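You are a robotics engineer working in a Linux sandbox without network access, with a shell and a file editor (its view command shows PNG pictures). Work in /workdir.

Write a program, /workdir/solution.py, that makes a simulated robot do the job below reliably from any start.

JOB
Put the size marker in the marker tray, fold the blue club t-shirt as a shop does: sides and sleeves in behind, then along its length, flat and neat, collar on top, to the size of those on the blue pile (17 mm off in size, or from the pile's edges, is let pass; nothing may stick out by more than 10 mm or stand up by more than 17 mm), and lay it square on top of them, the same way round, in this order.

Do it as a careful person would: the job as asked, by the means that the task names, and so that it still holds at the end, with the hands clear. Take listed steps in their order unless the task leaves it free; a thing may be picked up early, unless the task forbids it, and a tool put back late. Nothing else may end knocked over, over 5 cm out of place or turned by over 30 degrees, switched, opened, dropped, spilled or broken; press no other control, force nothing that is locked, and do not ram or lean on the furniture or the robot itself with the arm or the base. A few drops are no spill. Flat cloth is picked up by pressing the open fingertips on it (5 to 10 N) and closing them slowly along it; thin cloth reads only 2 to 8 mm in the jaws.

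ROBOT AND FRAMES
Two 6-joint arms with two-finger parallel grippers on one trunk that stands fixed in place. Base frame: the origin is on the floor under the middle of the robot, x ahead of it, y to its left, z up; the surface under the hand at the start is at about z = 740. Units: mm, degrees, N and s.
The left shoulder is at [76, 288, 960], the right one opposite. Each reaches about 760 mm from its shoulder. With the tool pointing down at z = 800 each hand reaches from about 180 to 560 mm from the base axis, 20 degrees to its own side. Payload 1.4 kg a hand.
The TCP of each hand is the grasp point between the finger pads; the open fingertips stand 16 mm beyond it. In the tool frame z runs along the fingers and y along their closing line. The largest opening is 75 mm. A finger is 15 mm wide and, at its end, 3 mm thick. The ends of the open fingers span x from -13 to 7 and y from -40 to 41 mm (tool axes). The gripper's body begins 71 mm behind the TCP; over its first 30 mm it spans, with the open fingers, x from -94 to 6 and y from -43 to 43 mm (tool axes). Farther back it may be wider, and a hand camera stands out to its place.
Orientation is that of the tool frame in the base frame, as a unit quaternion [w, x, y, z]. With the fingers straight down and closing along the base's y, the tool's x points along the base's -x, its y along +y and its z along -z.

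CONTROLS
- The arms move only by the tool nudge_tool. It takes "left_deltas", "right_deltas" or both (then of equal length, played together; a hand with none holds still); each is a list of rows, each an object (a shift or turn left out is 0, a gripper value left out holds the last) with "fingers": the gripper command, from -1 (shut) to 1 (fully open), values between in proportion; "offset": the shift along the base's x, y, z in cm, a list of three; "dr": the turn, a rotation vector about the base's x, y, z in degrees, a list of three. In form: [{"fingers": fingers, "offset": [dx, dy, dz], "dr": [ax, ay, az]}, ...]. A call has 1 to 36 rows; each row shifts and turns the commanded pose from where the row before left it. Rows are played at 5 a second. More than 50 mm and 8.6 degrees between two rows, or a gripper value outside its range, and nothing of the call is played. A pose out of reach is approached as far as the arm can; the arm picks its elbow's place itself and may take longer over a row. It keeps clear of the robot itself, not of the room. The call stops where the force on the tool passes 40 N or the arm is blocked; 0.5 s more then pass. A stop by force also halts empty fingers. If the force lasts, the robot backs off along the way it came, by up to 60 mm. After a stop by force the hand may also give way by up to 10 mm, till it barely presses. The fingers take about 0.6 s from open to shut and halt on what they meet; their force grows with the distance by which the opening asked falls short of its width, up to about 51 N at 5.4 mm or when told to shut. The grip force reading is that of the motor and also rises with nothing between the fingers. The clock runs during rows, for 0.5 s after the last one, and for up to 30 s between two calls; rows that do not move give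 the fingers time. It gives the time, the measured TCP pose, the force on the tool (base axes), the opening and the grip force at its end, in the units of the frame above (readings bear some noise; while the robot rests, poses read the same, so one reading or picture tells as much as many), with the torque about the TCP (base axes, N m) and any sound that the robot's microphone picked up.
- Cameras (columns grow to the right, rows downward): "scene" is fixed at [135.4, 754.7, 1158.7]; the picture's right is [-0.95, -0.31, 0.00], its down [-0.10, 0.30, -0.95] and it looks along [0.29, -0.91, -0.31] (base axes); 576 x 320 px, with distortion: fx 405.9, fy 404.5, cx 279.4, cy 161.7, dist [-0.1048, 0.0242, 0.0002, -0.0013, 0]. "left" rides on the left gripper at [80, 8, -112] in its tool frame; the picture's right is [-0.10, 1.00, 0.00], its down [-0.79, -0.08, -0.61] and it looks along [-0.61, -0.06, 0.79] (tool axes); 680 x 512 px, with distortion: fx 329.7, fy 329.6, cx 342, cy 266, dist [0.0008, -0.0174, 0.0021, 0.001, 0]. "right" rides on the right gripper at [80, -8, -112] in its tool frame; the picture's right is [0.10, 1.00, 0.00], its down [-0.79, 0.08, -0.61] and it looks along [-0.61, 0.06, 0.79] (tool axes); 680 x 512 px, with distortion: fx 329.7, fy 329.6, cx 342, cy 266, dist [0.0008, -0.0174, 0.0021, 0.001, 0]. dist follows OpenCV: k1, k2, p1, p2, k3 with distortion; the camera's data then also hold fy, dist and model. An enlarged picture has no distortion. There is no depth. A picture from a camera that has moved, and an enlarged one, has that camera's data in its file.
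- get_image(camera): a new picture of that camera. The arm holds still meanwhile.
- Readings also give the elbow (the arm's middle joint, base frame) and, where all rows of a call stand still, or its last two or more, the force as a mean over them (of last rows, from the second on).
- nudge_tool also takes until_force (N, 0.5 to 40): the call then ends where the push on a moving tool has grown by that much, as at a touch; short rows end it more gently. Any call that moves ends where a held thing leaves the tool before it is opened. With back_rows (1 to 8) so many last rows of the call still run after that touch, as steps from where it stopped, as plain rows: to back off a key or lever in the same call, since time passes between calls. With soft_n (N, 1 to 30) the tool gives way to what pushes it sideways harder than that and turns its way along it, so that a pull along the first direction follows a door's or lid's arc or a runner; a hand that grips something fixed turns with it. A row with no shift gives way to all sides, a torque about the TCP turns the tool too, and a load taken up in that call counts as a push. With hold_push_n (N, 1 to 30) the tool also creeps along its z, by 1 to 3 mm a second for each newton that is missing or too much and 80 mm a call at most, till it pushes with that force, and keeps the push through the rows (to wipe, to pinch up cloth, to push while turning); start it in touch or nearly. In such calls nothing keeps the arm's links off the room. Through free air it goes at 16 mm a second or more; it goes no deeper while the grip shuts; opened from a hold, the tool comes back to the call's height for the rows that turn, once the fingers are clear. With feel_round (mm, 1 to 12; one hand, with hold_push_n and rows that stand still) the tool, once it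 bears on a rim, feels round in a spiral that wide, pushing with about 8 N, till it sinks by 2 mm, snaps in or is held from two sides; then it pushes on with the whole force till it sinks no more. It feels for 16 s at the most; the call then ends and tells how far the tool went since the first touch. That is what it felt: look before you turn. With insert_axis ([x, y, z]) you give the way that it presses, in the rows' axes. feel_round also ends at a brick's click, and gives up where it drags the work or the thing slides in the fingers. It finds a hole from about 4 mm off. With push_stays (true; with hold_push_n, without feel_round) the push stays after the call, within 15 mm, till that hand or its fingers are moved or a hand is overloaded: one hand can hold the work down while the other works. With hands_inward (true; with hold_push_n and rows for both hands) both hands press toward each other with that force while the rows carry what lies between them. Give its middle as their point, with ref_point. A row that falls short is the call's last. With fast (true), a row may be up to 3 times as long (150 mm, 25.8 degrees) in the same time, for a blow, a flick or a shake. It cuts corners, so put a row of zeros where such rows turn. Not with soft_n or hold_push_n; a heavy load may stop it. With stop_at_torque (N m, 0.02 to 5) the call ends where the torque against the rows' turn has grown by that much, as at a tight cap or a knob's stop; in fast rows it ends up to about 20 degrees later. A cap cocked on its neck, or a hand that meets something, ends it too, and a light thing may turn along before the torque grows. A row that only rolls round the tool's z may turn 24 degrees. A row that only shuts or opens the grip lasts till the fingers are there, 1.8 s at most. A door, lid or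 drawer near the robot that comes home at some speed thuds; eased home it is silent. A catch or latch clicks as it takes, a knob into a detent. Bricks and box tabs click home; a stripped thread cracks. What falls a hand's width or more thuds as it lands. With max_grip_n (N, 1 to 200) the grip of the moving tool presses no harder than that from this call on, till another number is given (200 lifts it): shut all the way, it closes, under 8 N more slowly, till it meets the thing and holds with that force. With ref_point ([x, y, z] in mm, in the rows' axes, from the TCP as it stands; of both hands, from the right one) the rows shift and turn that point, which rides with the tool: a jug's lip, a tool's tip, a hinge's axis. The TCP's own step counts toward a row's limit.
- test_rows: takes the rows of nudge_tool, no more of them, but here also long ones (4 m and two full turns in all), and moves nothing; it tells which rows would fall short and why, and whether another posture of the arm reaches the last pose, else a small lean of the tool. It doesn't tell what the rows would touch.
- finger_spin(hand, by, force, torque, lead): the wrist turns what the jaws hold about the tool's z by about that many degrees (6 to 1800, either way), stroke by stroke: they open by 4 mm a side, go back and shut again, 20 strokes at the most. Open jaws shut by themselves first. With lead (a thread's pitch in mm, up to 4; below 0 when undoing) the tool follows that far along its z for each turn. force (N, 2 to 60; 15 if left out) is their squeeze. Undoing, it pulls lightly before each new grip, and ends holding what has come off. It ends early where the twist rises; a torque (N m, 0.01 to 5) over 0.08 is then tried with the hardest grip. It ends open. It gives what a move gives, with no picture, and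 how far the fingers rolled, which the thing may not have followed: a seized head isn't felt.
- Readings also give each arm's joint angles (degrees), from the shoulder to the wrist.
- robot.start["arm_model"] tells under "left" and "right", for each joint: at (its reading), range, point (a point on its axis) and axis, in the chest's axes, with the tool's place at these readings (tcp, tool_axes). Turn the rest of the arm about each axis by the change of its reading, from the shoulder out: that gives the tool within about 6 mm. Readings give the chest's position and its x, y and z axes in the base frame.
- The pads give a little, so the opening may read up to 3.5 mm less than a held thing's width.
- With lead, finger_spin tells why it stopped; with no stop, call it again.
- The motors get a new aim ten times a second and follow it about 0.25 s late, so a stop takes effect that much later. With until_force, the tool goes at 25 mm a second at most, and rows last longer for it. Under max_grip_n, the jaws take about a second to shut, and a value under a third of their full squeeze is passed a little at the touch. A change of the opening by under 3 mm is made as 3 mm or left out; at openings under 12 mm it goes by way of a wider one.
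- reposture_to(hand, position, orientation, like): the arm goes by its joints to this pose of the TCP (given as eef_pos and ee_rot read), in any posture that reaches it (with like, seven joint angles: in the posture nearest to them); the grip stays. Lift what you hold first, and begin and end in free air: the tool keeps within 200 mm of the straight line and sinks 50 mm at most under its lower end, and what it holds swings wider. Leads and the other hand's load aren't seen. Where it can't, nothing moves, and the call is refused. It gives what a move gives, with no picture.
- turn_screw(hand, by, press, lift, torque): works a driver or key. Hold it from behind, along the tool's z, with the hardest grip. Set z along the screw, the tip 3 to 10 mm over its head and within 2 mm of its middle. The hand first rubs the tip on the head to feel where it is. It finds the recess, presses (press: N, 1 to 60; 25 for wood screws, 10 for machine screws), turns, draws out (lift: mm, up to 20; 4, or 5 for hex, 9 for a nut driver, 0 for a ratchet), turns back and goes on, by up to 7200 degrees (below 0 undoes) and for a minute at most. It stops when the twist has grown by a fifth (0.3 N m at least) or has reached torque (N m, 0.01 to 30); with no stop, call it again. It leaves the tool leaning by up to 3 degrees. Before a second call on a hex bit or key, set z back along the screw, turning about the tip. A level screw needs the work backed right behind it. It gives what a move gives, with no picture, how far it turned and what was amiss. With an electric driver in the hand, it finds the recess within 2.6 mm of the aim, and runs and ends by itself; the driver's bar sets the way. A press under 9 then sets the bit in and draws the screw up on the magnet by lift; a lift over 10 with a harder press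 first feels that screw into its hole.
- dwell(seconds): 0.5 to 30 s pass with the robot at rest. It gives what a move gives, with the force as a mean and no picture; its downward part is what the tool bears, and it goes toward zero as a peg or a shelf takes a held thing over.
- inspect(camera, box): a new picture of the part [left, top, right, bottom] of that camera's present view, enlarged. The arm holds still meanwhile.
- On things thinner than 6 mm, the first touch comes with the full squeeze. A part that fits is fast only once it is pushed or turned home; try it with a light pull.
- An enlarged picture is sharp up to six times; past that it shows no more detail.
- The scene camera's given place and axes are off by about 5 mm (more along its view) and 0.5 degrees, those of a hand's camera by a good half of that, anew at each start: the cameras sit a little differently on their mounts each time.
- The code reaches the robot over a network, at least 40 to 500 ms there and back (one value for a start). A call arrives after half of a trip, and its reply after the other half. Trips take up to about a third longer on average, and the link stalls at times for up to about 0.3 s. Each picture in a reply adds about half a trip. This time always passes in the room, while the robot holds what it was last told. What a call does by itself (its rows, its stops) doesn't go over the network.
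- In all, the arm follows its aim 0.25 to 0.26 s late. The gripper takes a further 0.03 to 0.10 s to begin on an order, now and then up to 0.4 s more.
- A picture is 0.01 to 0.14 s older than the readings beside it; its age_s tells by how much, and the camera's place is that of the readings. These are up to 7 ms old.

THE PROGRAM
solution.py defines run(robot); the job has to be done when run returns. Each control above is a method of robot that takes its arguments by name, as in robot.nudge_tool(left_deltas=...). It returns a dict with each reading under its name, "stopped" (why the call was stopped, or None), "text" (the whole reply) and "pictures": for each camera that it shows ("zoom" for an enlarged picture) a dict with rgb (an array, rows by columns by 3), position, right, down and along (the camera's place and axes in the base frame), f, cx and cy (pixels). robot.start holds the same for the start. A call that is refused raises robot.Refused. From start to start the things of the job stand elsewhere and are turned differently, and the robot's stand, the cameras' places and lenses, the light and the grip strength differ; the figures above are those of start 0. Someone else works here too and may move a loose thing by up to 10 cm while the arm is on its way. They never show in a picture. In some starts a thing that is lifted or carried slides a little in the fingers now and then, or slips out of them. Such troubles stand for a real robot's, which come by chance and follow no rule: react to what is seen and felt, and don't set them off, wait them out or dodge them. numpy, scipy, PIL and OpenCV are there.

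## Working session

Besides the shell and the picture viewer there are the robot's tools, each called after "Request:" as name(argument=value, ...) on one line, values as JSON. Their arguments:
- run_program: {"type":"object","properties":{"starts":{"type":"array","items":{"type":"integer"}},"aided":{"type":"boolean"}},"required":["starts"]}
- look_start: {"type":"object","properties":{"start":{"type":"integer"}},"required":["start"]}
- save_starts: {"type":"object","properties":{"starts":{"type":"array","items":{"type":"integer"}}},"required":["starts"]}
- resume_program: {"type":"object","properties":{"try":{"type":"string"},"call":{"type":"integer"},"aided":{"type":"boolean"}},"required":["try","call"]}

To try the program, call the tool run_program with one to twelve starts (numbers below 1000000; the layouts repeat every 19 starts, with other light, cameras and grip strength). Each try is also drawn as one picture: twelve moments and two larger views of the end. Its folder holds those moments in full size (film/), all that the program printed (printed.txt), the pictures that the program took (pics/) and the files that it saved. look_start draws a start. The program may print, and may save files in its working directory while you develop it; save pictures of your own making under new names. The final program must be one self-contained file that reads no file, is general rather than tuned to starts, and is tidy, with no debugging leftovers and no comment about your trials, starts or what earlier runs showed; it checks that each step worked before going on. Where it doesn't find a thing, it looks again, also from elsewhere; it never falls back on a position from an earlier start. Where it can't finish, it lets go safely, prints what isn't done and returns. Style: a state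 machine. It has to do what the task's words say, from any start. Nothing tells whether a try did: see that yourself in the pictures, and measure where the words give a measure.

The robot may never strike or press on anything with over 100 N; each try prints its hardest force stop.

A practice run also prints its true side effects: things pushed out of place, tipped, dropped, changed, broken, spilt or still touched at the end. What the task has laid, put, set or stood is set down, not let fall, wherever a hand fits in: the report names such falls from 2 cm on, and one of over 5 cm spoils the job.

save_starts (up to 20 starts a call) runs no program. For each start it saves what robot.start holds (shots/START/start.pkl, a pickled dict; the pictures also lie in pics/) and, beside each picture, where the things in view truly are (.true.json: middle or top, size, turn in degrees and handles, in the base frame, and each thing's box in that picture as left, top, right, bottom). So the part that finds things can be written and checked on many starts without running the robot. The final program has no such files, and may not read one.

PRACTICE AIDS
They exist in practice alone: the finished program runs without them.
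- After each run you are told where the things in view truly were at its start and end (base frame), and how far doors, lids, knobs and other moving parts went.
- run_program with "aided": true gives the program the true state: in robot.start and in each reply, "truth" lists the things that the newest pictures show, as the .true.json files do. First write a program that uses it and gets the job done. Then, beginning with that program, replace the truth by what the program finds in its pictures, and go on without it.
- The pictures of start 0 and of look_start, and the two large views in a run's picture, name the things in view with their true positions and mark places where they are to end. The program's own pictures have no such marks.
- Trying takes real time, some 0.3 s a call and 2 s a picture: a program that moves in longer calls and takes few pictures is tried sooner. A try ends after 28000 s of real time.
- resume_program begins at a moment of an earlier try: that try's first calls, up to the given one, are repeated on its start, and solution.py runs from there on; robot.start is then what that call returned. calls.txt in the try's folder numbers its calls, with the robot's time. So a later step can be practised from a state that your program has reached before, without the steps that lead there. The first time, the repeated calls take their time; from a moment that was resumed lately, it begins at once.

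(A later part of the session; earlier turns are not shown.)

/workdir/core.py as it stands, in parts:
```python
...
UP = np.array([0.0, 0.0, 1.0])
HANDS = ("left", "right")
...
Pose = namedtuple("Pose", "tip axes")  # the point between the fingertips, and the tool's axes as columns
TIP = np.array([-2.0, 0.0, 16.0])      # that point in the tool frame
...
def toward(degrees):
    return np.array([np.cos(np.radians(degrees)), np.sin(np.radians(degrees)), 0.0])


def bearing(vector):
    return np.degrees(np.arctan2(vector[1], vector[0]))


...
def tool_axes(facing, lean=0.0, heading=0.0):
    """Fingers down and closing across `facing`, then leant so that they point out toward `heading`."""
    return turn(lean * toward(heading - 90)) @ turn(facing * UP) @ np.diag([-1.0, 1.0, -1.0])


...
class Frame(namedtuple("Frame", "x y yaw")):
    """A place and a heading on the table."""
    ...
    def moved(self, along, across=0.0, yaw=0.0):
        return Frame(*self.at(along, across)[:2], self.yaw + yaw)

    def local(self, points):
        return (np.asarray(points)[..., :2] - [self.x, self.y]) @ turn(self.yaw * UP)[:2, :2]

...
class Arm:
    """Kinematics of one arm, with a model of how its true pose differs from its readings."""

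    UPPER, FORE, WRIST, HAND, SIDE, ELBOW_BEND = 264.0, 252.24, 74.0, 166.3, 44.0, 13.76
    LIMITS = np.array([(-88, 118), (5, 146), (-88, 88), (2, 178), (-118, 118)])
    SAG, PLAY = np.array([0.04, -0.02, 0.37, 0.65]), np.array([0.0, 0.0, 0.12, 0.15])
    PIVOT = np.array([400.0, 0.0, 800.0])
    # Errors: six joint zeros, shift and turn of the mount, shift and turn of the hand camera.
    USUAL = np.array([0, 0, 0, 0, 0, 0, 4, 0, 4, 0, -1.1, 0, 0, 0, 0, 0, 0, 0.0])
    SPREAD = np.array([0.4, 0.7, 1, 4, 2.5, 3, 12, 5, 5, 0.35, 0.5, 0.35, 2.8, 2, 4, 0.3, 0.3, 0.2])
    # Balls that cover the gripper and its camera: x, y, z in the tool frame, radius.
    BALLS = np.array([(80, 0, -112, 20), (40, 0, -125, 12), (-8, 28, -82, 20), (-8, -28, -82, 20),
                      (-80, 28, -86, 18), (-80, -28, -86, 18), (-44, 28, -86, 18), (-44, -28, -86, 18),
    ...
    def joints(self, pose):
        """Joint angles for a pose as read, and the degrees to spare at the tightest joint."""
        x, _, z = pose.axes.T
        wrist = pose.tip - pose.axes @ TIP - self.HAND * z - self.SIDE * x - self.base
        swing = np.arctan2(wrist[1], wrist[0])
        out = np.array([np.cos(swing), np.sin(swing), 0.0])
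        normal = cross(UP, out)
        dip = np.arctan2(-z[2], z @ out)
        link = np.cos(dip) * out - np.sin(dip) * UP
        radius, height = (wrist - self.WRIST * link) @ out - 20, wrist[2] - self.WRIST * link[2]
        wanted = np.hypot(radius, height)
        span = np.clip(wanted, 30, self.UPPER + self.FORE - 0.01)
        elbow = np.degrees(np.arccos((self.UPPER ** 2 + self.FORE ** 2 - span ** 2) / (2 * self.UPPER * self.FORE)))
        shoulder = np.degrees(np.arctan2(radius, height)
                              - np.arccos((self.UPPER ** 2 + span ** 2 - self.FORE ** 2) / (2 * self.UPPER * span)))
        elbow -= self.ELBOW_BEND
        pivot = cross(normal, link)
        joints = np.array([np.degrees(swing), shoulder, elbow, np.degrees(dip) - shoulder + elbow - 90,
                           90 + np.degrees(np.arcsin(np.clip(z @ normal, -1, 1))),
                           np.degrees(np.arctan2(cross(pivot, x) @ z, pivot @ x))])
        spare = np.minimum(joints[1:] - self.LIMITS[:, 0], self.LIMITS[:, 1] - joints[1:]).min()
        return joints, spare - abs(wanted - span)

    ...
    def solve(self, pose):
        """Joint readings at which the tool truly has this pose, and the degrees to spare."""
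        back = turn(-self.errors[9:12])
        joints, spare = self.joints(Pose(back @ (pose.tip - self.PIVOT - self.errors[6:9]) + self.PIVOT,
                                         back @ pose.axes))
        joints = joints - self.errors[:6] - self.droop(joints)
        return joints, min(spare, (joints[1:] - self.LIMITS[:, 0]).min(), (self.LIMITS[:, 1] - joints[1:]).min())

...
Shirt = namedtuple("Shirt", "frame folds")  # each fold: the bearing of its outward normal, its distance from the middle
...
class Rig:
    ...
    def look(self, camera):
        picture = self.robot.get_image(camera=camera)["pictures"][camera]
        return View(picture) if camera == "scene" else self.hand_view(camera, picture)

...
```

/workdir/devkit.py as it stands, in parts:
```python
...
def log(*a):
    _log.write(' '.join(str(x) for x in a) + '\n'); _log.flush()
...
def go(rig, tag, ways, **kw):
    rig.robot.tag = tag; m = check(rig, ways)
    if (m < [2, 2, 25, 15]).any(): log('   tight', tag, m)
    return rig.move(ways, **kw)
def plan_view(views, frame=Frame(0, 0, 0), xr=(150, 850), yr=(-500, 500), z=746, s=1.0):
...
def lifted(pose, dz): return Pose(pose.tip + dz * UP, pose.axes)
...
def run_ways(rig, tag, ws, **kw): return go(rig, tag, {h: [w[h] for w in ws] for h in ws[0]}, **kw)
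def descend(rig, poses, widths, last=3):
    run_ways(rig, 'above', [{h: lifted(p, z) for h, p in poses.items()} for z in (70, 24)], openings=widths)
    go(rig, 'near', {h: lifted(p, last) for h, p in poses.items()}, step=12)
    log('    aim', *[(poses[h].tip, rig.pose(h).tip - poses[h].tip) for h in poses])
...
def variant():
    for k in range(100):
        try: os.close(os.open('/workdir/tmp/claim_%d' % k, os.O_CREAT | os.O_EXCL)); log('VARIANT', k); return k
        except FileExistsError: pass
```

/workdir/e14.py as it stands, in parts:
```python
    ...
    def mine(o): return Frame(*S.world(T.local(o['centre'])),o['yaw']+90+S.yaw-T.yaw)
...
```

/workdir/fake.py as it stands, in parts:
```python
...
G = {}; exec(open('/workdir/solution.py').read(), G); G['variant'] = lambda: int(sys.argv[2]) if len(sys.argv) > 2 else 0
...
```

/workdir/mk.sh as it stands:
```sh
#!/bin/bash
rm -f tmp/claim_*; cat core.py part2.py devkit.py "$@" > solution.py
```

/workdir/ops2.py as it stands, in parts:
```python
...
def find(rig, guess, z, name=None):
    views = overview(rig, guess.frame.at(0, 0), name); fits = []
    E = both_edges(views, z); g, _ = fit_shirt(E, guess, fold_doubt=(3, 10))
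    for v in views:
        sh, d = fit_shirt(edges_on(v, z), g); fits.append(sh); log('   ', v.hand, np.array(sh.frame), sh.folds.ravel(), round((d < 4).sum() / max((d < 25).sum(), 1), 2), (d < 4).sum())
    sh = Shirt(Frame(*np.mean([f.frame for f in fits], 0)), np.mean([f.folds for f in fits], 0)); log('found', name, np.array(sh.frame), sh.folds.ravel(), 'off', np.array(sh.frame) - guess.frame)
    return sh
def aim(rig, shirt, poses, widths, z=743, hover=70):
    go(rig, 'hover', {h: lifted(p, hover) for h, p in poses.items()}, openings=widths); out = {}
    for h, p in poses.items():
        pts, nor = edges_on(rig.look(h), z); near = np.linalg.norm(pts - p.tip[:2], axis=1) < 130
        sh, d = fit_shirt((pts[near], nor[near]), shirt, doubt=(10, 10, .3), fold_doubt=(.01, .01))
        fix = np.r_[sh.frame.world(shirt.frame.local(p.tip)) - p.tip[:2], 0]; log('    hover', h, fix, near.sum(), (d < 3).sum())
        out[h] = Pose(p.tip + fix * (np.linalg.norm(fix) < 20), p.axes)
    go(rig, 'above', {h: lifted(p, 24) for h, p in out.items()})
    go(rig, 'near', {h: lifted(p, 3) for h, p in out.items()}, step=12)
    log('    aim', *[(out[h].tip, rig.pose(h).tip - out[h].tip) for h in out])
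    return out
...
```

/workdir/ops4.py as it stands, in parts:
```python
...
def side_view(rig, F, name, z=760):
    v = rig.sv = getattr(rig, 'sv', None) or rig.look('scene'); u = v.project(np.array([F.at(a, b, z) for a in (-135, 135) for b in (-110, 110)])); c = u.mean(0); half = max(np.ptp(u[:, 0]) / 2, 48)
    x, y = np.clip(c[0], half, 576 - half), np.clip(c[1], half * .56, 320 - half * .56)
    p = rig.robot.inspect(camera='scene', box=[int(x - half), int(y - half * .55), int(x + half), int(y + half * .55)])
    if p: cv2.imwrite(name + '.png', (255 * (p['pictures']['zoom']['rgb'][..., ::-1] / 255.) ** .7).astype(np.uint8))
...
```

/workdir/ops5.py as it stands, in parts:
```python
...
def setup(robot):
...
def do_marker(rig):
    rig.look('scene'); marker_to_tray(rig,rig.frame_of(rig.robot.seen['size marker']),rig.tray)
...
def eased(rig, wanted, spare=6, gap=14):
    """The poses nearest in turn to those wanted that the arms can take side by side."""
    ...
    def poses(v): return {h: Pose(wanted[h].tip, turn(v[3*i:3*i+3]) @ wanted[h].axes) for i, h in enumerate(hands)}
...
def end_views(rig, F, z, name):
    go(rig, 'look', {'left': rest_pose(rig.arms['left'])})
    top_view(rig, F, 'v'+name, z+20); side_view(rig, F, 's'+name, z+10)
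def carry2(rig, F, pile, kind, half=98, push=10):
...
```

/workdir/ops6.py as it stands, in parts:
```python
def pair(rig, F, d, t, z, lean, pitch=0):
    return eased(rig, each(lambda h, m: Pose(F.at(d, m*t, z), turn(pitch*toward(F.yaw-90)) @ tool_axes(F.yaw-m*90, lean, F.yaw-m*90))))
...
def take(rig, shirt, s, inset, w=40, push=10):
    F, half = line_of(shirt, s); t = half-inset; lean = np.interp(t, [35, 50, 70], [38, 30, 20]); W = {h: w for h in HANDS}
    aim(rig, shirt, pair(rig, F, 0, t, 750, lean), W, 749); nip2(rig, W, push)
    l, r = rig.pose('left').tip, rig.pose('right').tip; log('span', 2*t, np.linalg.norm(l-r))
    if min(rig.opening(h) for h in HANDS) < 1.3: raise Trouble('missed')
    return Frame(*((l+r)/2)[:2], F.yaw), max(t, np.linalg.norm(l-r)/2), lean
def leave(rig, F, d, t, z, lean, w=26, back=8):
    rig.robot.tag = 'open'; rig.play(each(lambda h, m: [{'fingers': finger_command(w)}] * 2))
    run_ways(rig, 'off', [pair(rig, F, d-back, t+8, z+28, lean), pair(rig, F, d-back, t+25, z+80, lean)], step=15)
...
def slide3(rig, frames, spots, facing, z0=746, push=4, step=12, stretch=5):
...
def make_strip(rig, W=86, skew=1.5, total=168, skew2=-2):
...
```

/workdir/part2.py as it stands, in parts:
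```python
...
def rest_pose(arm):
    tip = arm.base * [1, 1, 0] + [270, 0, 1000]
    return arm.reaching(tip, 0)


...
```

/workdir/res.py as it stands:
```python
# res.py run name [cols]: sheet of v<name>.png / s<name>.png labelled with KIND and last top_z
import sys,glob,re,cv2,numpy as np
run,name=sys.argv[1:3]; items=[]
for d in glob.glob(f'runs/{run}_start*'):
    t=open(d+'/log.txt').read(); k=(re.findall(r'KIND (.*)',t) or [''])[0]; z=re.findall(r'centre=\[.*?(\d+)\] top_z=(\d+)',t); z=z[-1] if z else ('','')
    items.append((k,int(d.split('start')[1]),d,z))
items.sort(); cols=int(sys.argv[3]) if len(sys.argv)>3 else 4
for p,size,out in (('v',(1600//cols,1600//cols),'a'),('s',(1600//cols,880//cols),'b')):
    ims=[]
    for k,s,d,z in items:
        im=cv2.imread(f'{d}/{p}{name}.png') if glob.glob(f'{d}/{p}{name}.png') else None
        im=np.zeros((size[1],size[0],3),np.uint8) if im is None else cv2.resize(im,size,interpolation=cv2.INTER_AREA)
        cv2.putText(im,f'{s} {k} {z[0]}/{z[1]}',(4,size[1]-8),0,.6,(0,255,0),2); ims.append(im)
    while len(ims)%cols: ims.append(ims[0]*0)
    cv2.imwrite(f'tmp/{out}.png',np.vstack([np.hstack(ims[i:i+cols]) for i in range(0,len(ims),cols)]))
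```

```bash
cd /workdir && python3 - <<'E'
import re
s=open('core.py').read()
s=s.replace("""    LIMITS = np.array([(-88, 118), (5, 146), (-88, 88), (2, 178), (-118, 118)])""","""    LIMITS = np.array([(-110, 110), (-88, 118), (5, 146), (-88, 88), (2, 178), (-118, 118)])""")
s=s.replace("""        spare = np.minimum(joints[1:] - self.LIMITS[:, 0], self.LIMITS[:, 1] - joints[1:]).min()
        return joints, spare - abs(wanted - span)""","""        return joints, self.spare(joints) - abs(wanted - span)

    def spare(self, joints):
        return np.minimum(joints - self.LIMITS[:, 0], self.LIMITS[:, 1] - joints).min()""")
s=s.replace("""        return joints, min(spare, (joints[1:] - self.LIMITS[:, 0]).min(), (self.LIMITS[:, 1] - joints[1:]).min())""","""        return joints, min(spare, self.spare(joints))""")
open('core.py','w').write(s)
E
cat > ops7.py <<'E'
def look_pose(arm, target, height=1000.0, off=15.0):
    """A pose from which the hand camera looks nearly straight down on the target."""
    way = bearing(target - arm.base); best = (np.inf, None)
    for spin in (0, 25, -25, 50, -50, 75, -75):
        for lean in (0, -8, 8, -16, 16, 24):
            for z in (height, height - 40):
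                axes = tool_axes(way + spin, lean, way + spin); mount = axes @ ([80, 0, -112] - TIP); up = z + mount[2] - target[2]
                pose = Pose(target - up * np.tan(np.radians(off + lean)) * toward(way + spin) + up * UP - mount, axes)
                cost = abs(spin) / 25 + abs(lean) / 8 + (height - z) / 20 + 3 * max(0, 9 - arm.solve(pose)[1])
                best = min(best, (cost, pose), key=lambda item: item[0])
    return best[1]
def top_view(rig, F, name, z=760, R=170):
    hand = 'right'; go(rig, 'look', {'left': rest_pose(rig.arms['left'])})
    go(rig, 'look', {hand: look_pose(rig.arms[hand], F.at(0, 0, z), z+250)}, openings={hand: 75}); v = rig.look(hand)
    im = plan_view([v], F, (-R, R), (-R, R), z, .6); c = int(R / .6); a, b = int(114.5 / .6), int(94.5 / .6); cv2.rectangle(im, (c - b, c - a), (c + b, c + a), (255, 255, 0), 1)
    cv2.imwrite(name + '.png', im[..., ::-1]); return v
def halveR(rig, shirt, h=150, fwd=40, step=14, inset=35, S0=-10, more=0):
    F, t, lean = take(rig, shirt, S0, inset); Lh = 226+S0-8
    def at(d, z, pitch=0, p=1.5): return pair(rig, F, d, t+p, 745+z, lean, pitch)
    foot = fwd-(Lh-h)-.3*h-more; a0 = np.arcsin(h/Lh)
    run_ways(rig, 'lift', [at(0, 30), at(fwd*.4, h*.6, 6), at(fwd, h, 14)], step=20)
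    rig.look('scene'); side_view(rig, F.moved(-20), 's4a', 800)
    arc = [at(foot-Lh*np.cos(a), max(Lh*np.sin(a), 16), 8*a/a0, 1.5*(a > 0)) for a in (a0, a0*.6, a0*.25, 0)]
    run_ways(rig, 'roll', arc, step=step); e = foot-Lh
    leave(rig, F, e, t, 761, lean)
    return F.moved(e+98)
def by_neck(rig, F):
    rig.look('scene'); n = rig.mine(rig.robot.seen['blue club t-shirt']['neck']); G = F.moved(*(F.local(n)-[98, 0])); log('packet', np.array(G), F.local(n))
    return G
E
cat > e17.py <<'E'
def run(robot):
    V=variant(); rig=setup(robot); h,step=[(125,14),(150,14),(175,14),(125,30),(150,30),(175,30)][V%6]; log('KIND',f'R{h}/{step}')
    do_marker(rig)
    sh=make_strip(rig)
    goal=Frame(550,20,2)
    slide3(rig,[sh.frame,Frame((sh.frame.x+goal.x)/2,sh.frame.y-10,30),goal],{'left':np.array((70,35)),'right':np.array((-170,-35))},{'left':-40,'right':-20})
    sh=find(rig,Shirt(goal._replace(yaw=6),sh.folds),749,'v4')
    F=by_neck(rig,halveR(rig,sh,h,50 if h<140 else 40,step))
    end_views(rig,F,740,'5')
    go(rig,'rest',{h:rest_pose(rig.arms[h]) for h in HANDS})
    carry2(rig,F,rig.pile,1)
    end_views(rig,rig.pile,802,'6')
E
./mk.sh ops2.py ops3.py ops4.py ops5.py ops6.py ops7.py e17.py && time python3 fake.py 7,4,2,12 0; grep -E "===|tight|check|eased" tmp/dry/log.txt; rm -f tmp/claim_*
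```

```text
=== layout 7
   check [ 13.3  12.2 203.1  52.9]
   check [10.1 24.7 92.9 67.5]
   tight hover [ 22.1  -8.6  31.6 185.2]
   tight above [ 28.4  -4.9  31.6 187.5]
   tight look [  7.1 -46.6 167.2 129.2]
     eased [ -0.7  -7.3   1.6  17.5 -27.7  -6.5] 0.1
   tight above [-11.4   1.   59.  165.5]
     eased [ -0.4  -3.5   0.7  15.3 -24.1  -4.9] 0.0
     eased [  0.    0.    0.    8.5 -11.5  -1.3] 0.0
=== layout 4
   tight carry [  7.1   1.7 435.  122.8]
   tight above [  0.6  14.6 229.3  94.6]
   check [ 12.3  10.8 237.6  97.2]
   check [12.2 40.7 92.9 67.6]
   tight hover [ 22.1  -8.6  31.6 185.2]
   tight above [ 28.4  -4.9  31.6 187.5]
   tight look [  7.1 -58.6 194.5 135. ]
     eased [ -2.4 -14.9   3.3  20.1 -33.2  -7.6] 0.1
   tight above [ -8.2   3.8  64.4 165.1]
     eased [ -1.9 -11.1   2.2  17.8 -29.1  -5.7] 0.1
     eased [  0.    0.    0.   10.1 -15.5  -2. ] 0.0
     eased [-7.6 -3.2 -2.1 -5.4  2.7 -9.4] 0.0
     eased [-5.6 -2.2 -1.6 -5.6  3.3 -9.2] 0.0
     eased [-8.8 -4.9 -1.2 -1.   0.4 -2.1] 0.0
     eased [-11.4  -7.    0.    0.    0.    0. ] 0.0
     eased [-14.7  -9.7   1.9   0.    0.    0. ] 0.0
     eased [-15.4 -10.2   2.    0.    0.    0. ] 0.0
     eased [-17.5 -11.4   2.2   0.    0.    0. ] 0.0
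=== layout 2
   tight near [ 11.7  43.1 166.5   2. ]
   check [ 17.4  11.8 181.7   1.8]
   check [10.9 37.8 92.9 67.4]
   tight hover [ 22.1  -8.6  31.6 185.2]
   tight above [ 28.4  -4.9  31.6 187.5]
     eased [  0.    0.    0.    9.8 -14.3  -3.4] 0.0
   tight above [ 16.5  -6.2  44.7 173.8]
     eased [  0.    0.    0.    7.8 -11.2  -2.2] 0.0
     eased [ -5.7   1.1  -1.6 -15.8  -0.9  -6.5] 0.2
     eased [ -5.7   1.   -1.6 -15.8  -0.9  -6.5] 0.2
   tight over [ 30.8  10.3  13.8 103.3]
     eased [ -6.1   0.2  -2.2 -16.8  -0.   -6.2] 0.2
     eased [ -6.8   0.2  -1.9 -18.1  -0.1  -5.2] 0.2
     eased [ -7.4   0.2  -1.  -19.3  -0.1  -3. ] 0.2
     eased [ -8.9  -0.1  -0.9 -19.2   0.3  -1. ] 0.2
   tight lay [ 19.9  16.2  13.7 102.5]
     eased [ -7.7  -0.1  -0.8 -20.1   0.3  -1. ] 0.2
     eased [ -6.7  -3.9   0.9 -24.6  -0.   -1.2] 0.2
   tight off [  6.   25.2  13.8 144. ]
=== layout 12
   check [ 10.5  11.7 234.3 103.5]
   check [13.1 40.7 92.9 67.5]
   tight hover [ 22.1  -8.6  31.6 185.2]
   tight above [ 28.4  -4.9  31.6 187.5]
   tight look [  7.1 -71.2 192.  137.3]
     eased [ -2.5 -17.4   3.8  22.7 -37.5  -8.4] 0.1
   tight above [ -7.    6.2  67.9 159.9]
     eased [ -2.1 -13.5   2.7  20.5 -32.8  -6.4] 0.1
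     eased [ -0.   -0.1   0.   12.1 -18.3  -2.3] 0.0
     eased [-11.7  -6.9   1.   -7.3   0.   -3.5] 0.1
     eased [-17.3 -10.9   3.3 -11.    0.   -4. ] 0.1
     eased [-17.9 -11.6   3.5 -12.   -0.   -4.4] 0.0
     eased [-20.5 -12.8   3.8 -16.2   0.   -5.9] 0.2
real	0m13.870s
user	0m13.087s
sys	0m0.884s
```

```bash
cd /workdir && python3 - <<'E'
s=open('ops7.py').read()
s=s.replace("    return G\n","    return G if np.hypot(G.x-F.x, G.y-F.y) < 90 else F\n")
open('ops7.py','w').write(s)
s=open('ops2.py').read()
s=s.replace("go(rig, 'hover', {h: lifted(p, hover) for h, p in poses.items()}, openings=widths)","go(rig, 'hover', eased(rig, {h: lifted(p, hover) for h, p in poses.items()}), openings=widths)")
open('ops2.py','w').write(s)
s=open('devkit.py').read()
s=s.replace("run_ways(rig, 'above', [{h: lifted(p, z) for h, p in poses.items()} for z in (70, 24)], openings=widths)","run_ways(rig, 'above', [eased(rig, {h: lifted(p, z) for h, p in poses.items()}) for z in (70, 24)], openings=widths)")
open('devkit.py','w').write(s)
E
./mk.sh ops2.py ops3.py ops4.py ops5.py ops6.py ops7.py e17.py && time python3 fake.py 7,4,3,12,9,17,18,15,0 0; grep -E "===|tight|check" tmp/dry/log.txt; rm -f tmp/claim_*
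```

```text
=== layout 7
   check [ 13.3  12.2 203.1  52.9]
   check [10.1 24.7 92.9 67.5]
=== layout 4
   tight carry [  7.1   1.7 435.  122.8]
   check [ 12.3  10.8 237.6  97.2]
   check [12.2 40.7 92.9 67.6]
=== layout 3
   check [ 11.9  11.5 180.7  42.7]
   check [10.4 36.7 92.9 67.5]
=== layout 12
   check [ 10.5  11.7 234.3 103.5]
   check [13.1 40.7 92.9 67.5]
=== layout 9
   check [ 14.5  12.3 196.2  57. ]
   check [10.2 37.1 92.9 67.5]
   tight over [  6.    6.   17.4 116.7]
   tight lay [  6.    6.   19.  118.9]
=== layout 17
   check [ 11.7  12.5 230.4  60. ]
   check [13.5 40.3 92.9 67.5]
   tight over [  6.    5.9  13.8 111.5]
   tight lay [  6.    6.   14.  112.9]
=== layout 18
   check [ 11.9  10.3 219.8  48.9]
   check [13.5 40.4 92.9 67.5]
   tight over [  6.    5.9  13.9 115. ]
   tight lay [  6.    6.   14.3 117. ]
=== layout 15
   tight park [  7.1   1.9 170.1 170.1]
   check [ 13.9  10.6 240.1  94.9]
   check [10.6 40.7 92.9 67.5]
   tight over [  6.    6.   13.7 111.1]
   tight lay [  5.9   7.6  13.5 112.6]
   tight off [  6.   10.5  23.6 140.3]
=== layout 0
   check [ 11.   12.9 203.5  71.6]
   check [13.5 39.5 92.9 67.5]
   tight over [ 32.2  14.   12.3 111.7]
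   tight lay [ 13.9  21.2  12.3 113.4]
   tight off [  6.   23.1  13.4 160.8]
real	0m28.433s
user	0m26.726s
sys	0m1.957s
```

Request:
run_program(starts=[0,2,3,4,7,9,12,15,17,18,28,34], aided=true)

```text
start 0: the program ran to its end; ended at 195 s after 89 calls; force stops 0; side effects: none; picture: runs/021_start0/film.png
truly, at the start (base frame, mm): size marker middle [284.0, -279.0, 812.0], turned -88.0 degrees; tray top [555.0, -275.0, 744.0], turned -90.0 degrees; blue club t-shirt middle [505.0, 131.0, 742.0], its own corners (two of the hem, then the upper outer ends) [[273.0, 297.0, 742.0], [274.0, -36.0, 742.0], [621.0, -121.0, 743.0], [619.0, 384.0, 743.0]], the middle of its top edge [708.0, 132.0, 742.0], 100% lying open; folded club t-shirt middle [330.0, -278.0, 792.0], turned -88.0 degrees; folded club t-shirt middle [337.0, -271.0, 771.0], turned -87.0 degrees; folded club t-shirt middle [331.0, -279.0, 750.0], turned -90.0 degrees; marker tray middle [555.0, -275.0, 748.0], turned -90.0 degrees
truly, at the end (base frame, mm): size marker middle [556.0, -274.0, 754.0], turned 179.0 degrees; tray top [555.0, -275.0, 744.0], turned -90.0 degrees; blue club t-shirt middle [291.0, -242.0, 805.0], its own corners (two of the hem, then the upper outer ends) [[226.0, -151.0, 741.0], [317.0, -153.0, 744.0], [341.0, -292.0, 803.0], [267.0, -182.0, 802.0]], the middle of its top edge [381.0, -295.0, 804.0], 31% lying open; folded club t-shirt middle [332.0, -278.0, 792.0], turned -88.0 degrees; folded club t-shirt middle [338.0, -271.0, 771.0], turned -87.0 degrees; folded club t-shirt middle [332.0, -279.0, 750.0], turned -90.0 degrees; marker tray middle [555.0, -275.0, 748.0], turned -90.0 degrees

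start 2: the program ran to its end; ended at 170 s after 87 calls; force stops 0; side effects: none; picture: runs/021_start2/film.png
truly, at the start (base frame, mm): size marker middle [253.0, -257.0, 812.0], turned -92.0 degrees; tray top [505.0, -275.0, 744.0], turned -90.0 degrees; blue club t-shirt middle [412.0, 132.0, 742.0], its own corners (two of the hem, then the upper outer ends) [[180.0, 298.0, 742.0], [181.0, -35.0, 742.0], [528.0, -120.0, 743.0], [526.0, 385.0, 743.0]], the middle of its top edge [615.0, 133.0, 742.0], 100% lying open; folded club t-shirt middle [299.0, -260.0, 792.0], turned -92.0 degrees; folded club t-shirt middle [304.0, -256.0, 771.0], turned -91.0 degrees; folded club t-shirt middle [298.0, -264.0, 750.0], turned -94.0 degrees; marker tray middle [505.0, -275.0, 748.0], turned -90.0 degrees
truly, at the end (base frame, mm): size marker middle [507.0, -276.0, 754.0], turned -179.0 degrees; tray top [505.0, -275.0, 744.0], turned -90.0 degrees; blue club t-shirt middle [281.0, -203.0, 801.0], its own corners (two of the hem, then the upper outer ends) [[293.0, -96.0, 769.0], [298.0, -70.0, 753.0], [286.0, -288.0, 803.0], [341.0, -253.0, 803.0]], the middle of its top edge [384.0, -260.0, 804.0], 31% lying open; folded club t-shirt middle [299.0, -260.0, 792.0], turned -92.0 degrees; folded club t-shirt middle [304.0, -256.0, 771.0], turned -91.0 degrees; folded club t-shirt middle [298.0, -264.0, 750.0], turned -94.0 degrees; marker tray middle [505.0, -275.0, 748.0], turned -90.0 degrees

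start 3: the program ran to its end; ended at 179 s after 88 calls; force stops 0; side effects: none; picture: runs/021_start3/film.png
truly, at the start (base frame, mm): size marker middle [292.0, -254.0, 812.0], turned -92.0 degrees; tray top [555.0, -325.0, 744.0], turned -90.0 degrees; blue club t-shirt middle [484.0, 123.0, 742.0], its own corners (two of the hem, then the upper outer ends) [[275.0, 318.0, 742.0], [234.0, -13.0, 742.0], [566.0, -141.0, 743.0], [629.0, 359.0, 743.0]], the middle of its top edge [685.0, 98.0, 742.0], 100% lying open; folded club t-shirt middle [337.0, -256.0, 792.0], turned -92.0 degrees; folded club t-shirt middle [343.0, -252.0, 771.0], turned -90.0 degrees; folded club t-shirt middle [337.0, -260.0, 750.0], turned -93.0 degrees; marker tray middle [555.0, -325.0, 748.0], turned -90.0 degrees
truly, at the end (base frame, mm): size marker middle [555.0, -320.0, 754.0], turned -180.0 degrees; tray top [555.0, -325.0, 744.0], turned -90.0 degrees; blue club t-shirt middle [302.0, -204.0, 801.0], its own corners (two of the hem, then the upper outer ends) [[257.0, -47.0, 749.0], [279.0, -89.0, 741.0], [383.0, -258.0, 817.0], [355.0, -261.0, 805.0]], the middle of its top edge [386.0, -264.0, 804.0], 32% lying open; folded club t-shirt middle [339.0, -256.0, 792.0], turned -92.0 degrees; folded club t-shirt middle [344.0, -252.0, 771.0], turned -90.0 degrees; folded club t-shirt middle [338.0, -260.0, 750.0], turned -93.0 degrees; marker tray middle [555.0, -325.0, 748.0], turned -90.0 degrees

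start 4: the program ran to its end; ended at 182 s after 87 calls; force stops 0; side effects: none; picture: runs/021_start4/film.png
truly, at the start (base frame, mm): size marker middle [328.0, -300.0, 812.0], turned -87.0 degrees; tray top [605.0, -375.0, 744.0], turned -90.0 degrees; blue club t-shirt middle [513.0, 96.0, 742.0], its own corners (two of the hem, then the upper outer ends) [[259.0, 225.0, 742.0], [309.0, -104.0, 742.0], [665.0, -136.0, 743.0], [588.0, 363.0, 743.0]], the middle of its top edge [714.0, 127.0, 742.0], 100% lying open; folded club t-shirt middle [373.0, -299.0, 792.0], turned -87.0 degrees; folded club t-shirt middle [381.0, -291.0, 771.0], turned -86.0 degrees; folded club t-shirt middle [376.0, -300.0, 750.0], turned -89.0 degrees; marker tray middle [605.0, -375.0, 748.0], turned -90.0 degrees
truly, at the end (base frame, mm): size marker middle [608.0, -374.0, 754.0], turned 1.0 degrees; tray top [605.0, -375.0, 744.0], turned -90.0 degrees; blue club t-shirt middle [319.0, -252.0, 795.0], its own corners (two of the hem, then the upper outer ends) [[233.0, -211.0, 742.0], [278.0, -197.0, 741.0], [391.0, -288.0, 806.0], [329.0, -157.0, 741.0]], the middle of its top edge [408.0, -294.0, 804.0], 30% lying open; folded club t-shirt middle [373.0, -299.0, 792.0], turned -87.0 degrees; folded club t-shirt middle [381.0, -291.0, 771.0], turned -86.0 degrees; folded club t-shirt middle [376.0, -300.0, 750.0], turned -89.0 degrees; marker tray middle [605.0, -375.0, 748.0], turned -90.0 degrees

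start 7: the program ran to its end; ended at 195 s after 87 calls; force stops 0; side effects: none; picture: runs/021_start7/film.png
truly, at the start (base frame, mm): size marker middle [295.0, -206.0, 812.0], turned -95.0 degrees; tray top [555.0, -325.0, 744.0], turned -90.0 degrees; blue club t-shirt middle [477.0, 132.0, 742.0], its own corners (two of the hem, then the upper outer ends) [[234.0, 281.0, 742.0], [259.0, -51.0, 742.0], [610.0, -111.0, 743.0], [573.0, 393.0, 743.0]], the middle of its top edge [679.0, 148.0, 742.0], 100% lying open; folded club t-shirt middle [340.0, -211.0, 792.0], turned -95.0 degrees; folded club t-shirt middle [346.0, -209.0, 771.0], turned -94.0 degrees; folded club t-shirt middle [340.0, -217.0, 750.0], turned -96.0 degrees; marker tray middle [555.0, -325.0, 748.0], turned -90.0 degrees
truly, at the end (base frame, mm): size marker middle [558.0, -320.0, 754.0], turned -179.0 degrees; tray top [555.0, -325.0, 744.0], turned -90.0 degrees; blue club t-shirt middle [304.0, -153.0, 800.0], its own corners (two of the hem, then the upper outer ends) [[277.0, 6.0, 745.0], [298.0, -61.0, 741.0], [369.0, -206.0, 812.0], [271.0, -99.0, 782.0]], the middle of its top edge [378.0, -239.0, 804.0], 30% lying open; folded club t-shirt middle [341.0, -211.0, 792.0], turned -95.0 degrees; folded club t-shirt middle [347.0, -209.0, 771.0], turned -94.0 degrees; folded club t-shirt middle [340.0, -217.0, 750.0], turned -96.0 degrees; marker tray middle [555.0, -325.0, 748.0], turned -90.0 degrees

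start 9: the program ran to its end; ended at 180 s after 88 calls; force stops 0; side effects: none; picture: runs/021_start9/film.png
truly, at the start (base frame, mm): size marker middle [297.0, -262.0, 812.0], turned -86.0 degrees; tray top [555.0, -325.0, 744.0], turned -90.0 degrees; blue club t-shirt middle [500.0, 104.0, 742.0], its own corners (two of the hem, then the upper outer ends) [[292.0, 299.0, 742.0], [249.0, -31.0, 742.0], [581.0, -161.0, 743.0], [647.0, 339.0, 743.0]], the middle of its top edge [701.0, 78.0, 742.0], 100% lying open; folded club t-shirt middle [342.0, -259.0, 792.0], turned -85.0 degrees; folded club t-shirt middle [349.0, -250.0, 771.0], turned -84.0 degrees; folded club t-shirt middle [344.0, -258.0, 750.0], turned -87.0 degrees; marker tray middle [555.0, -325.0, 748.0], turned -90.0 degrees
truly, at the end (base frame, mm): size marker middle [555.0, -323.0, 754.0], turned 180.0 degrees; tray top [555.0, -325.0, 744.0], turned -90.0 degrees; blue club t-shirt middle [311.0, -222.0, 804.0], its own corners (two of the hem, then the upper outer ends) [[272.0, -104.0, 745.0], [318.0, -108.0, 742.0], [401.0, -280.0, 820.0], [354.0, -287.0, 812.0]], the middle of its top edge [381.0, -261.0, 805.0], 30% lying open; folded club t-shirt middle [342.0, -259.0, 792.0], turned -85.0 degrees; folded club t-shirt middle [349.0, -250.0, 771.0], turned -84.0 degrees; folded club t-shirt middle [345.0, -258.0, 750.0], turned -87.0 degrees; marker tray middle [555.0, -325.0, 748.0], turned -90.0 degrees

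start 12: the program ran to its end; ended at 214 s after 88 calls; force stops 0; side effects: none; picture: runs/021_start12/film.png
truly, at the start (base frame, mm): size marker middle [303.0, -279.0, 812.0], turned -105.0 degrees; tray top [555.0, -325.0, 744.0], turned -90.0 degrees; blue club t-shirt middle [525.0, 110.0, 742.0], its own corners (two of the hem, then the upper outer ends) [[274.0, 245.0, 742.0], [317.0, -86.0, 742.0], [672.0, -126.0, 743.0], [606.0, 375.0, 743.0]], the middle of its top edge [726.0, 136.0, 742.0], 100% lying open; folded club t-shirt middle [346.0, -291.0, 792.0], turned -105.0 degrees; folded club t-shirt middle [352.0, -293.0, 771.0], turned -104.0 degrees; folded club t-shirt middle [344.0, -296.0, 750.0], turned -106.0 degrees; marker tray middle [555.0, -325.0, 748.0], turned -90.0 degrees
truly, at the end (base frame, mm): size marker middle [558.0, -324.0, 754.0], turned -180.0 degrees; tray top [555.0, -325.0, 744.0], turned -90.0 degrees; blue club t-shirt middle [314.0, -228.0, 802.0], its own corners (two of the hem, then the upper outer ends) [[274.0, -87.0, 742.0], [267.0, -146.0, 742.0], [364.0, -278.0, 810.0], [368.0, -297.0, 807.0]], the middle of its top edge [377.0, -308.0, 804.0], 30% lying open; folded club t-shirt middle [346.0, -291.0, 792.0], turned -105.0 degrees; folded club t-shirt middle [352.0, -293.0, 771.0], turned -104.0 degrees; folded club t-shirt middle [344.0, -296.0, 750.0], turned -106.0 degrees; marker tray middle [555.0, -325.0, 748.0], turned -90.0 degrees

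start 15: the program ran to its end; ended at 202 s after 86 calls; force stops 0; side effects: none; picture: runs/021_start15/film.png
truly, at the start (base frame, mm): size marker middle [282.0, -316.0, 812.0], turned -88.0 degrees; tray top [555.0, -325.0, 744.0], turned -90.0 degrees; blue club t-shirt middle [506.0, 99.0, 742.0], its own corners (two of the hem, then the upper outer ends) [[246.0, 216.0, 742.0], [313.0, -110.0, 742.0], [669.0, -125.0, 743.0], [568.0, 369.0, 743.0]], the middle of its top edge [705.0, 140.0, 742.0], 100% lying open; folded club t-shirt middle [327.0, -315.0, 792.0], turned -88.0 degrees; folded club t-shirt middle [335.0, -307.0, 771.0], turned -86.0 degrees; folded club t-shirt middle [329.0, -316.0, 750.0], turned -89.0 degrees; marker tray middle [555.0, -325.0, 748.0], turned -90.0 degrees
truly, at the end (base frame, mm): tray top [555.0, -325.0, 744.0], turned -90.0 degrees; blue club t-shirt middle [289.0, -273.0, 804.0], its own corners (two of the hem, then the upper outer ends) [[236.0, -165.0, 743.0], [272.0, -172.0, 741.0], [336.0, -312.0, 807.0], [333.0, -329.0, 803.0]], the middle of its top edge [395.0, -321.0, 824.0], 30% lying open; folded club t-shirt middle [327.0, -315.0, 792.0], turned -88.0 degrees; folded club t-shirt middle [335.0, -307.0, 771.0], turned -86.0 degrees; folded club t-shirt middle [329.0, -316.0, 750.0], turned -89.0 degrees

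start 17: the program ran to its end; ended at 184 s after 87 calls; force stops 0; side effects: none; picture: runs/021_start17/film.png
truly, at the start (base frame, mm): size marker middle [289.0, -290.0, 812.0], turned -82.0 degrees; tray top [555.0, -325.0, 744.0], turned -90.0 degrees; blue club t-shirt middle [470.0, 109.0, 742.0], its own corners (two of the hem, then the upper outer ends) [[211.0, 228.0, 742.0], [274.0, -98.0, 742.0], [631.0, -117.0, 743.0], [534.0, 378.0, 743.0]], the middle of its top edge [669.0, 148.0, 742.0], 100% lying open; folded club t-shirt middle [334.0, -285.0, 792.0], turned -82.0 degrees; folded club t-shirt middle [340.0, -274.0, 771.0], turned -81.0 degrees; folded club t-shirt middle [336.0, -282.0, 750.0], turned -84.0 degrees; marker tray middle [555.0, -325.0, 748.0], turned -90.0 degrees
truly, at the end (base frame, mm): size marker middle [560.0, -325.0, 754.0], turned 1.0 degrees; tray top [555.0, -325.0, 744.0], turned -90.0 degrees; blue club t-shirt middle [323.0, -279.0, 818.0], its own corners (two of the hem, then the upper outer ends) [[391.0, -250.0, 830.0], [382.0, -314.0, 818.0], [377.0, -282.0, 819.0], [358.0, -275.0, 824.0]], the middle of its top edge [380.0, -279.0, 804.0], 26% lying open; folded club t-shirt middle [334.0, -285.0, 792.0], turned -82.0 degrees; folded club t-shirt middle [341.0, -274.0, 771.0], turned -81.0 degrees; folded club t-shirt middle [336.0, -282.0, 750.0], turned -84.0 degrees; marker tray middle [555.0, -325.0, 748.0], turned -90.0 degrees

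start 18: the program ran to its end; ended at 189 s after 87 calls; force stops 0; side effects: none; picture: runs/021_start18/film.png
truly, at the start (base frame, mm): size marker middle [301.0, -294.0, 812.0], turned -78.0 degrees; tray top [555.0, -325.0, 744.0], turned -90.0 degrees; blue club t-shirt middle [471.0, 100.0, 742.0], its own corners (two of the hem, then the upper outer ends) [[226.0, 246.0, 742.0], [255.0, -86.0, 742.0], [608.0, -141.0, 743.0], [563.0, 362.0, 743.0]], the middle of its top edge [673.0, 118.0, 742.0], 100% lying open; folded club t-shirt middle [346.0, -286.0, 792.0], turned -78.0 degrees; folded club t-shirt middle [351.0, -275.0, 771.0], turned -77.0 degrees; folded club t-shirt middle [348.0, -282.0, 750.0], turned -80.0 degrees; marker tray middle [555.0, -325.0, 748.0], turned -90.0 degrees
truly, at the end (base frame, mm): tray top [555.0, -325.0, 744.0], turned -90.0 degrees; blue club t-shirt middle [307.0, -258.0, 806.0], its own corners (two of the hem, then the upper outer ends) [[253.0, -190.0, 741.0], [323.0, -163.0, 745.0], [345.0, -281.0, 823.0], [332.0, -295.0, 803.0]], the middle of its top edge [401.0, -273.0, 804.0], 30% lying open; folded club t-shirt middle [346.0, -286.0, 792.0], turned -78.0 degrees; folded club t-shirt middle [352.0, -275.0, 771.0], turned -77.0 degrees; folded club t-shirt middle [348.0, -282.0, 750.0], turned -80.0 degrees; marker tray middle [555.0, -325.0, 748.0], turned -90.0 degrees

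start 28: the program ran to its end; ended at 166 s after 89 calls; force stops 0; side effects: none; picture: runs/021_start28/film.png
truly, at the start (base frame, mm): size marker middle [297.0, -262.0, 812.0], turned -86.0 degrees; tray top [555.0, -325.0, 744.0], turned -90.0 degrees; blue club t-shirt middle [500.0, 104.0, 742.0], its own corners (two of the hem, then the upper outer ends) [[292.0, 299.0, 742.0], [249.0, -31.0, 742.0], [581.0, -161.0, 743.0], [647.0, 339.0, 743.0]], the middle of its top edge [701.0, 78.0, 742.0], 100% lying open; folded club t-shirt middle [342.0, -259.0, 792.0], turned -85.0 degrees; folded club t-shirt middle [349.0, -250.0, 771.0], turned -84.0 degrees; folded club t-shirt middle [344.0, -258.0, 750.0], turned -87.0 degrees; marker tray middle [555.0, -325.0, 748.0], turned -90.0 degrees
truly, at the end (base frame, mm): size marker middle [560.0, -323.0, 754.0], turned -180.0 degrees; tray top [555.0, -325.0, 744.0], turned -90.0 degrees; blue club t-shirt middle [323.0, -243.0, 822.0], its own corners (two of the hem, then the upper outer ends) [[394.0, -222.0, 825.0], [278.0, -143.0, 781.0], [344.0, -342.0, 803.0], [360.0, -270.0, 803.0]], the middle of its top edge [377.0, -256.0, 806.0], 24% lying open; folded club t-shirt middle [342.0, -259.0, 792.0], turned -85.0 degrees; folded club t-shirt middle [349.0, -250.0, 771.0], turned -84.0 degrees; folded club t-shirt middle [344.0, -258.0, 750.0], turned -87.0 degrees; marker tray middle [555.0, -325.0, 748.0], turned -90.0 degrees

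start 34: the program ran to its end; ended at 167 s after 86 calls; force stops 0; side effects: none; picture: runs/021_start34/film.png
truly, at the start (base frame, mm): size marker middle [282.0, -316.0, 812.0], turned -88.0 degrees; tray top [555.0, -325.0, 744.0], turned -90.0 degrees; blue club t-shirt middle [506.0, 99.0, 742.0], its own corners (two of the hem, then the upper outer ends) [[246.0, 216.0, 742.0], [313.0, -110.0, 742.0], [669.0, -125.0, 743.0], [568.0, 369.0, 743.0]], the middle of its top edge [705.0, 140.0, 742.0], 100% lying open; folded club t-shirt middle [327.0, -315.0, 792.0], turned -88.0 degrees; folded club t-shirt middle [335.0, -307.0, 771.0], turned -86.0 degrees; folded club t-shirt middle [329.0, -316.0, 750.0], turned -89.0 degrees; marker tray middle [555.0, -325.0, 748.0], turned -90.0 degrees
truly, at the end (base frame, mm): size marker middle [560.0, -324.0, 754.0], turned -2.0 degrees; tray top [555.0, -325.0, 744.0], turned -90.0 degrees; blue club t-shirt middle [332.0, -308.0, 818.0], its own corners (two of the hem, then the upper outer ends) [[385.0, -277.0, 808.0], [403.0, -363.0, 804.0], [371.0, -306.0, 829.0], [392.0, -309.0, 822.0]], the middle of its top edge [410.0, -315.0, 804.0], 26% lying open; folded club t-shirt middle [328.0, -315.0, 792.0], turned -88.0 degrees; folded club t-shirt middle [335.0, -307.0, 771.0], turned -86.0 degrees; folded club t-shirt middle [329.0, -316.0, 750.0], turned -89.0 degrees
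```

```bash
cd /workdir && python3 res.py 021 5
```

```text
(no output)
```

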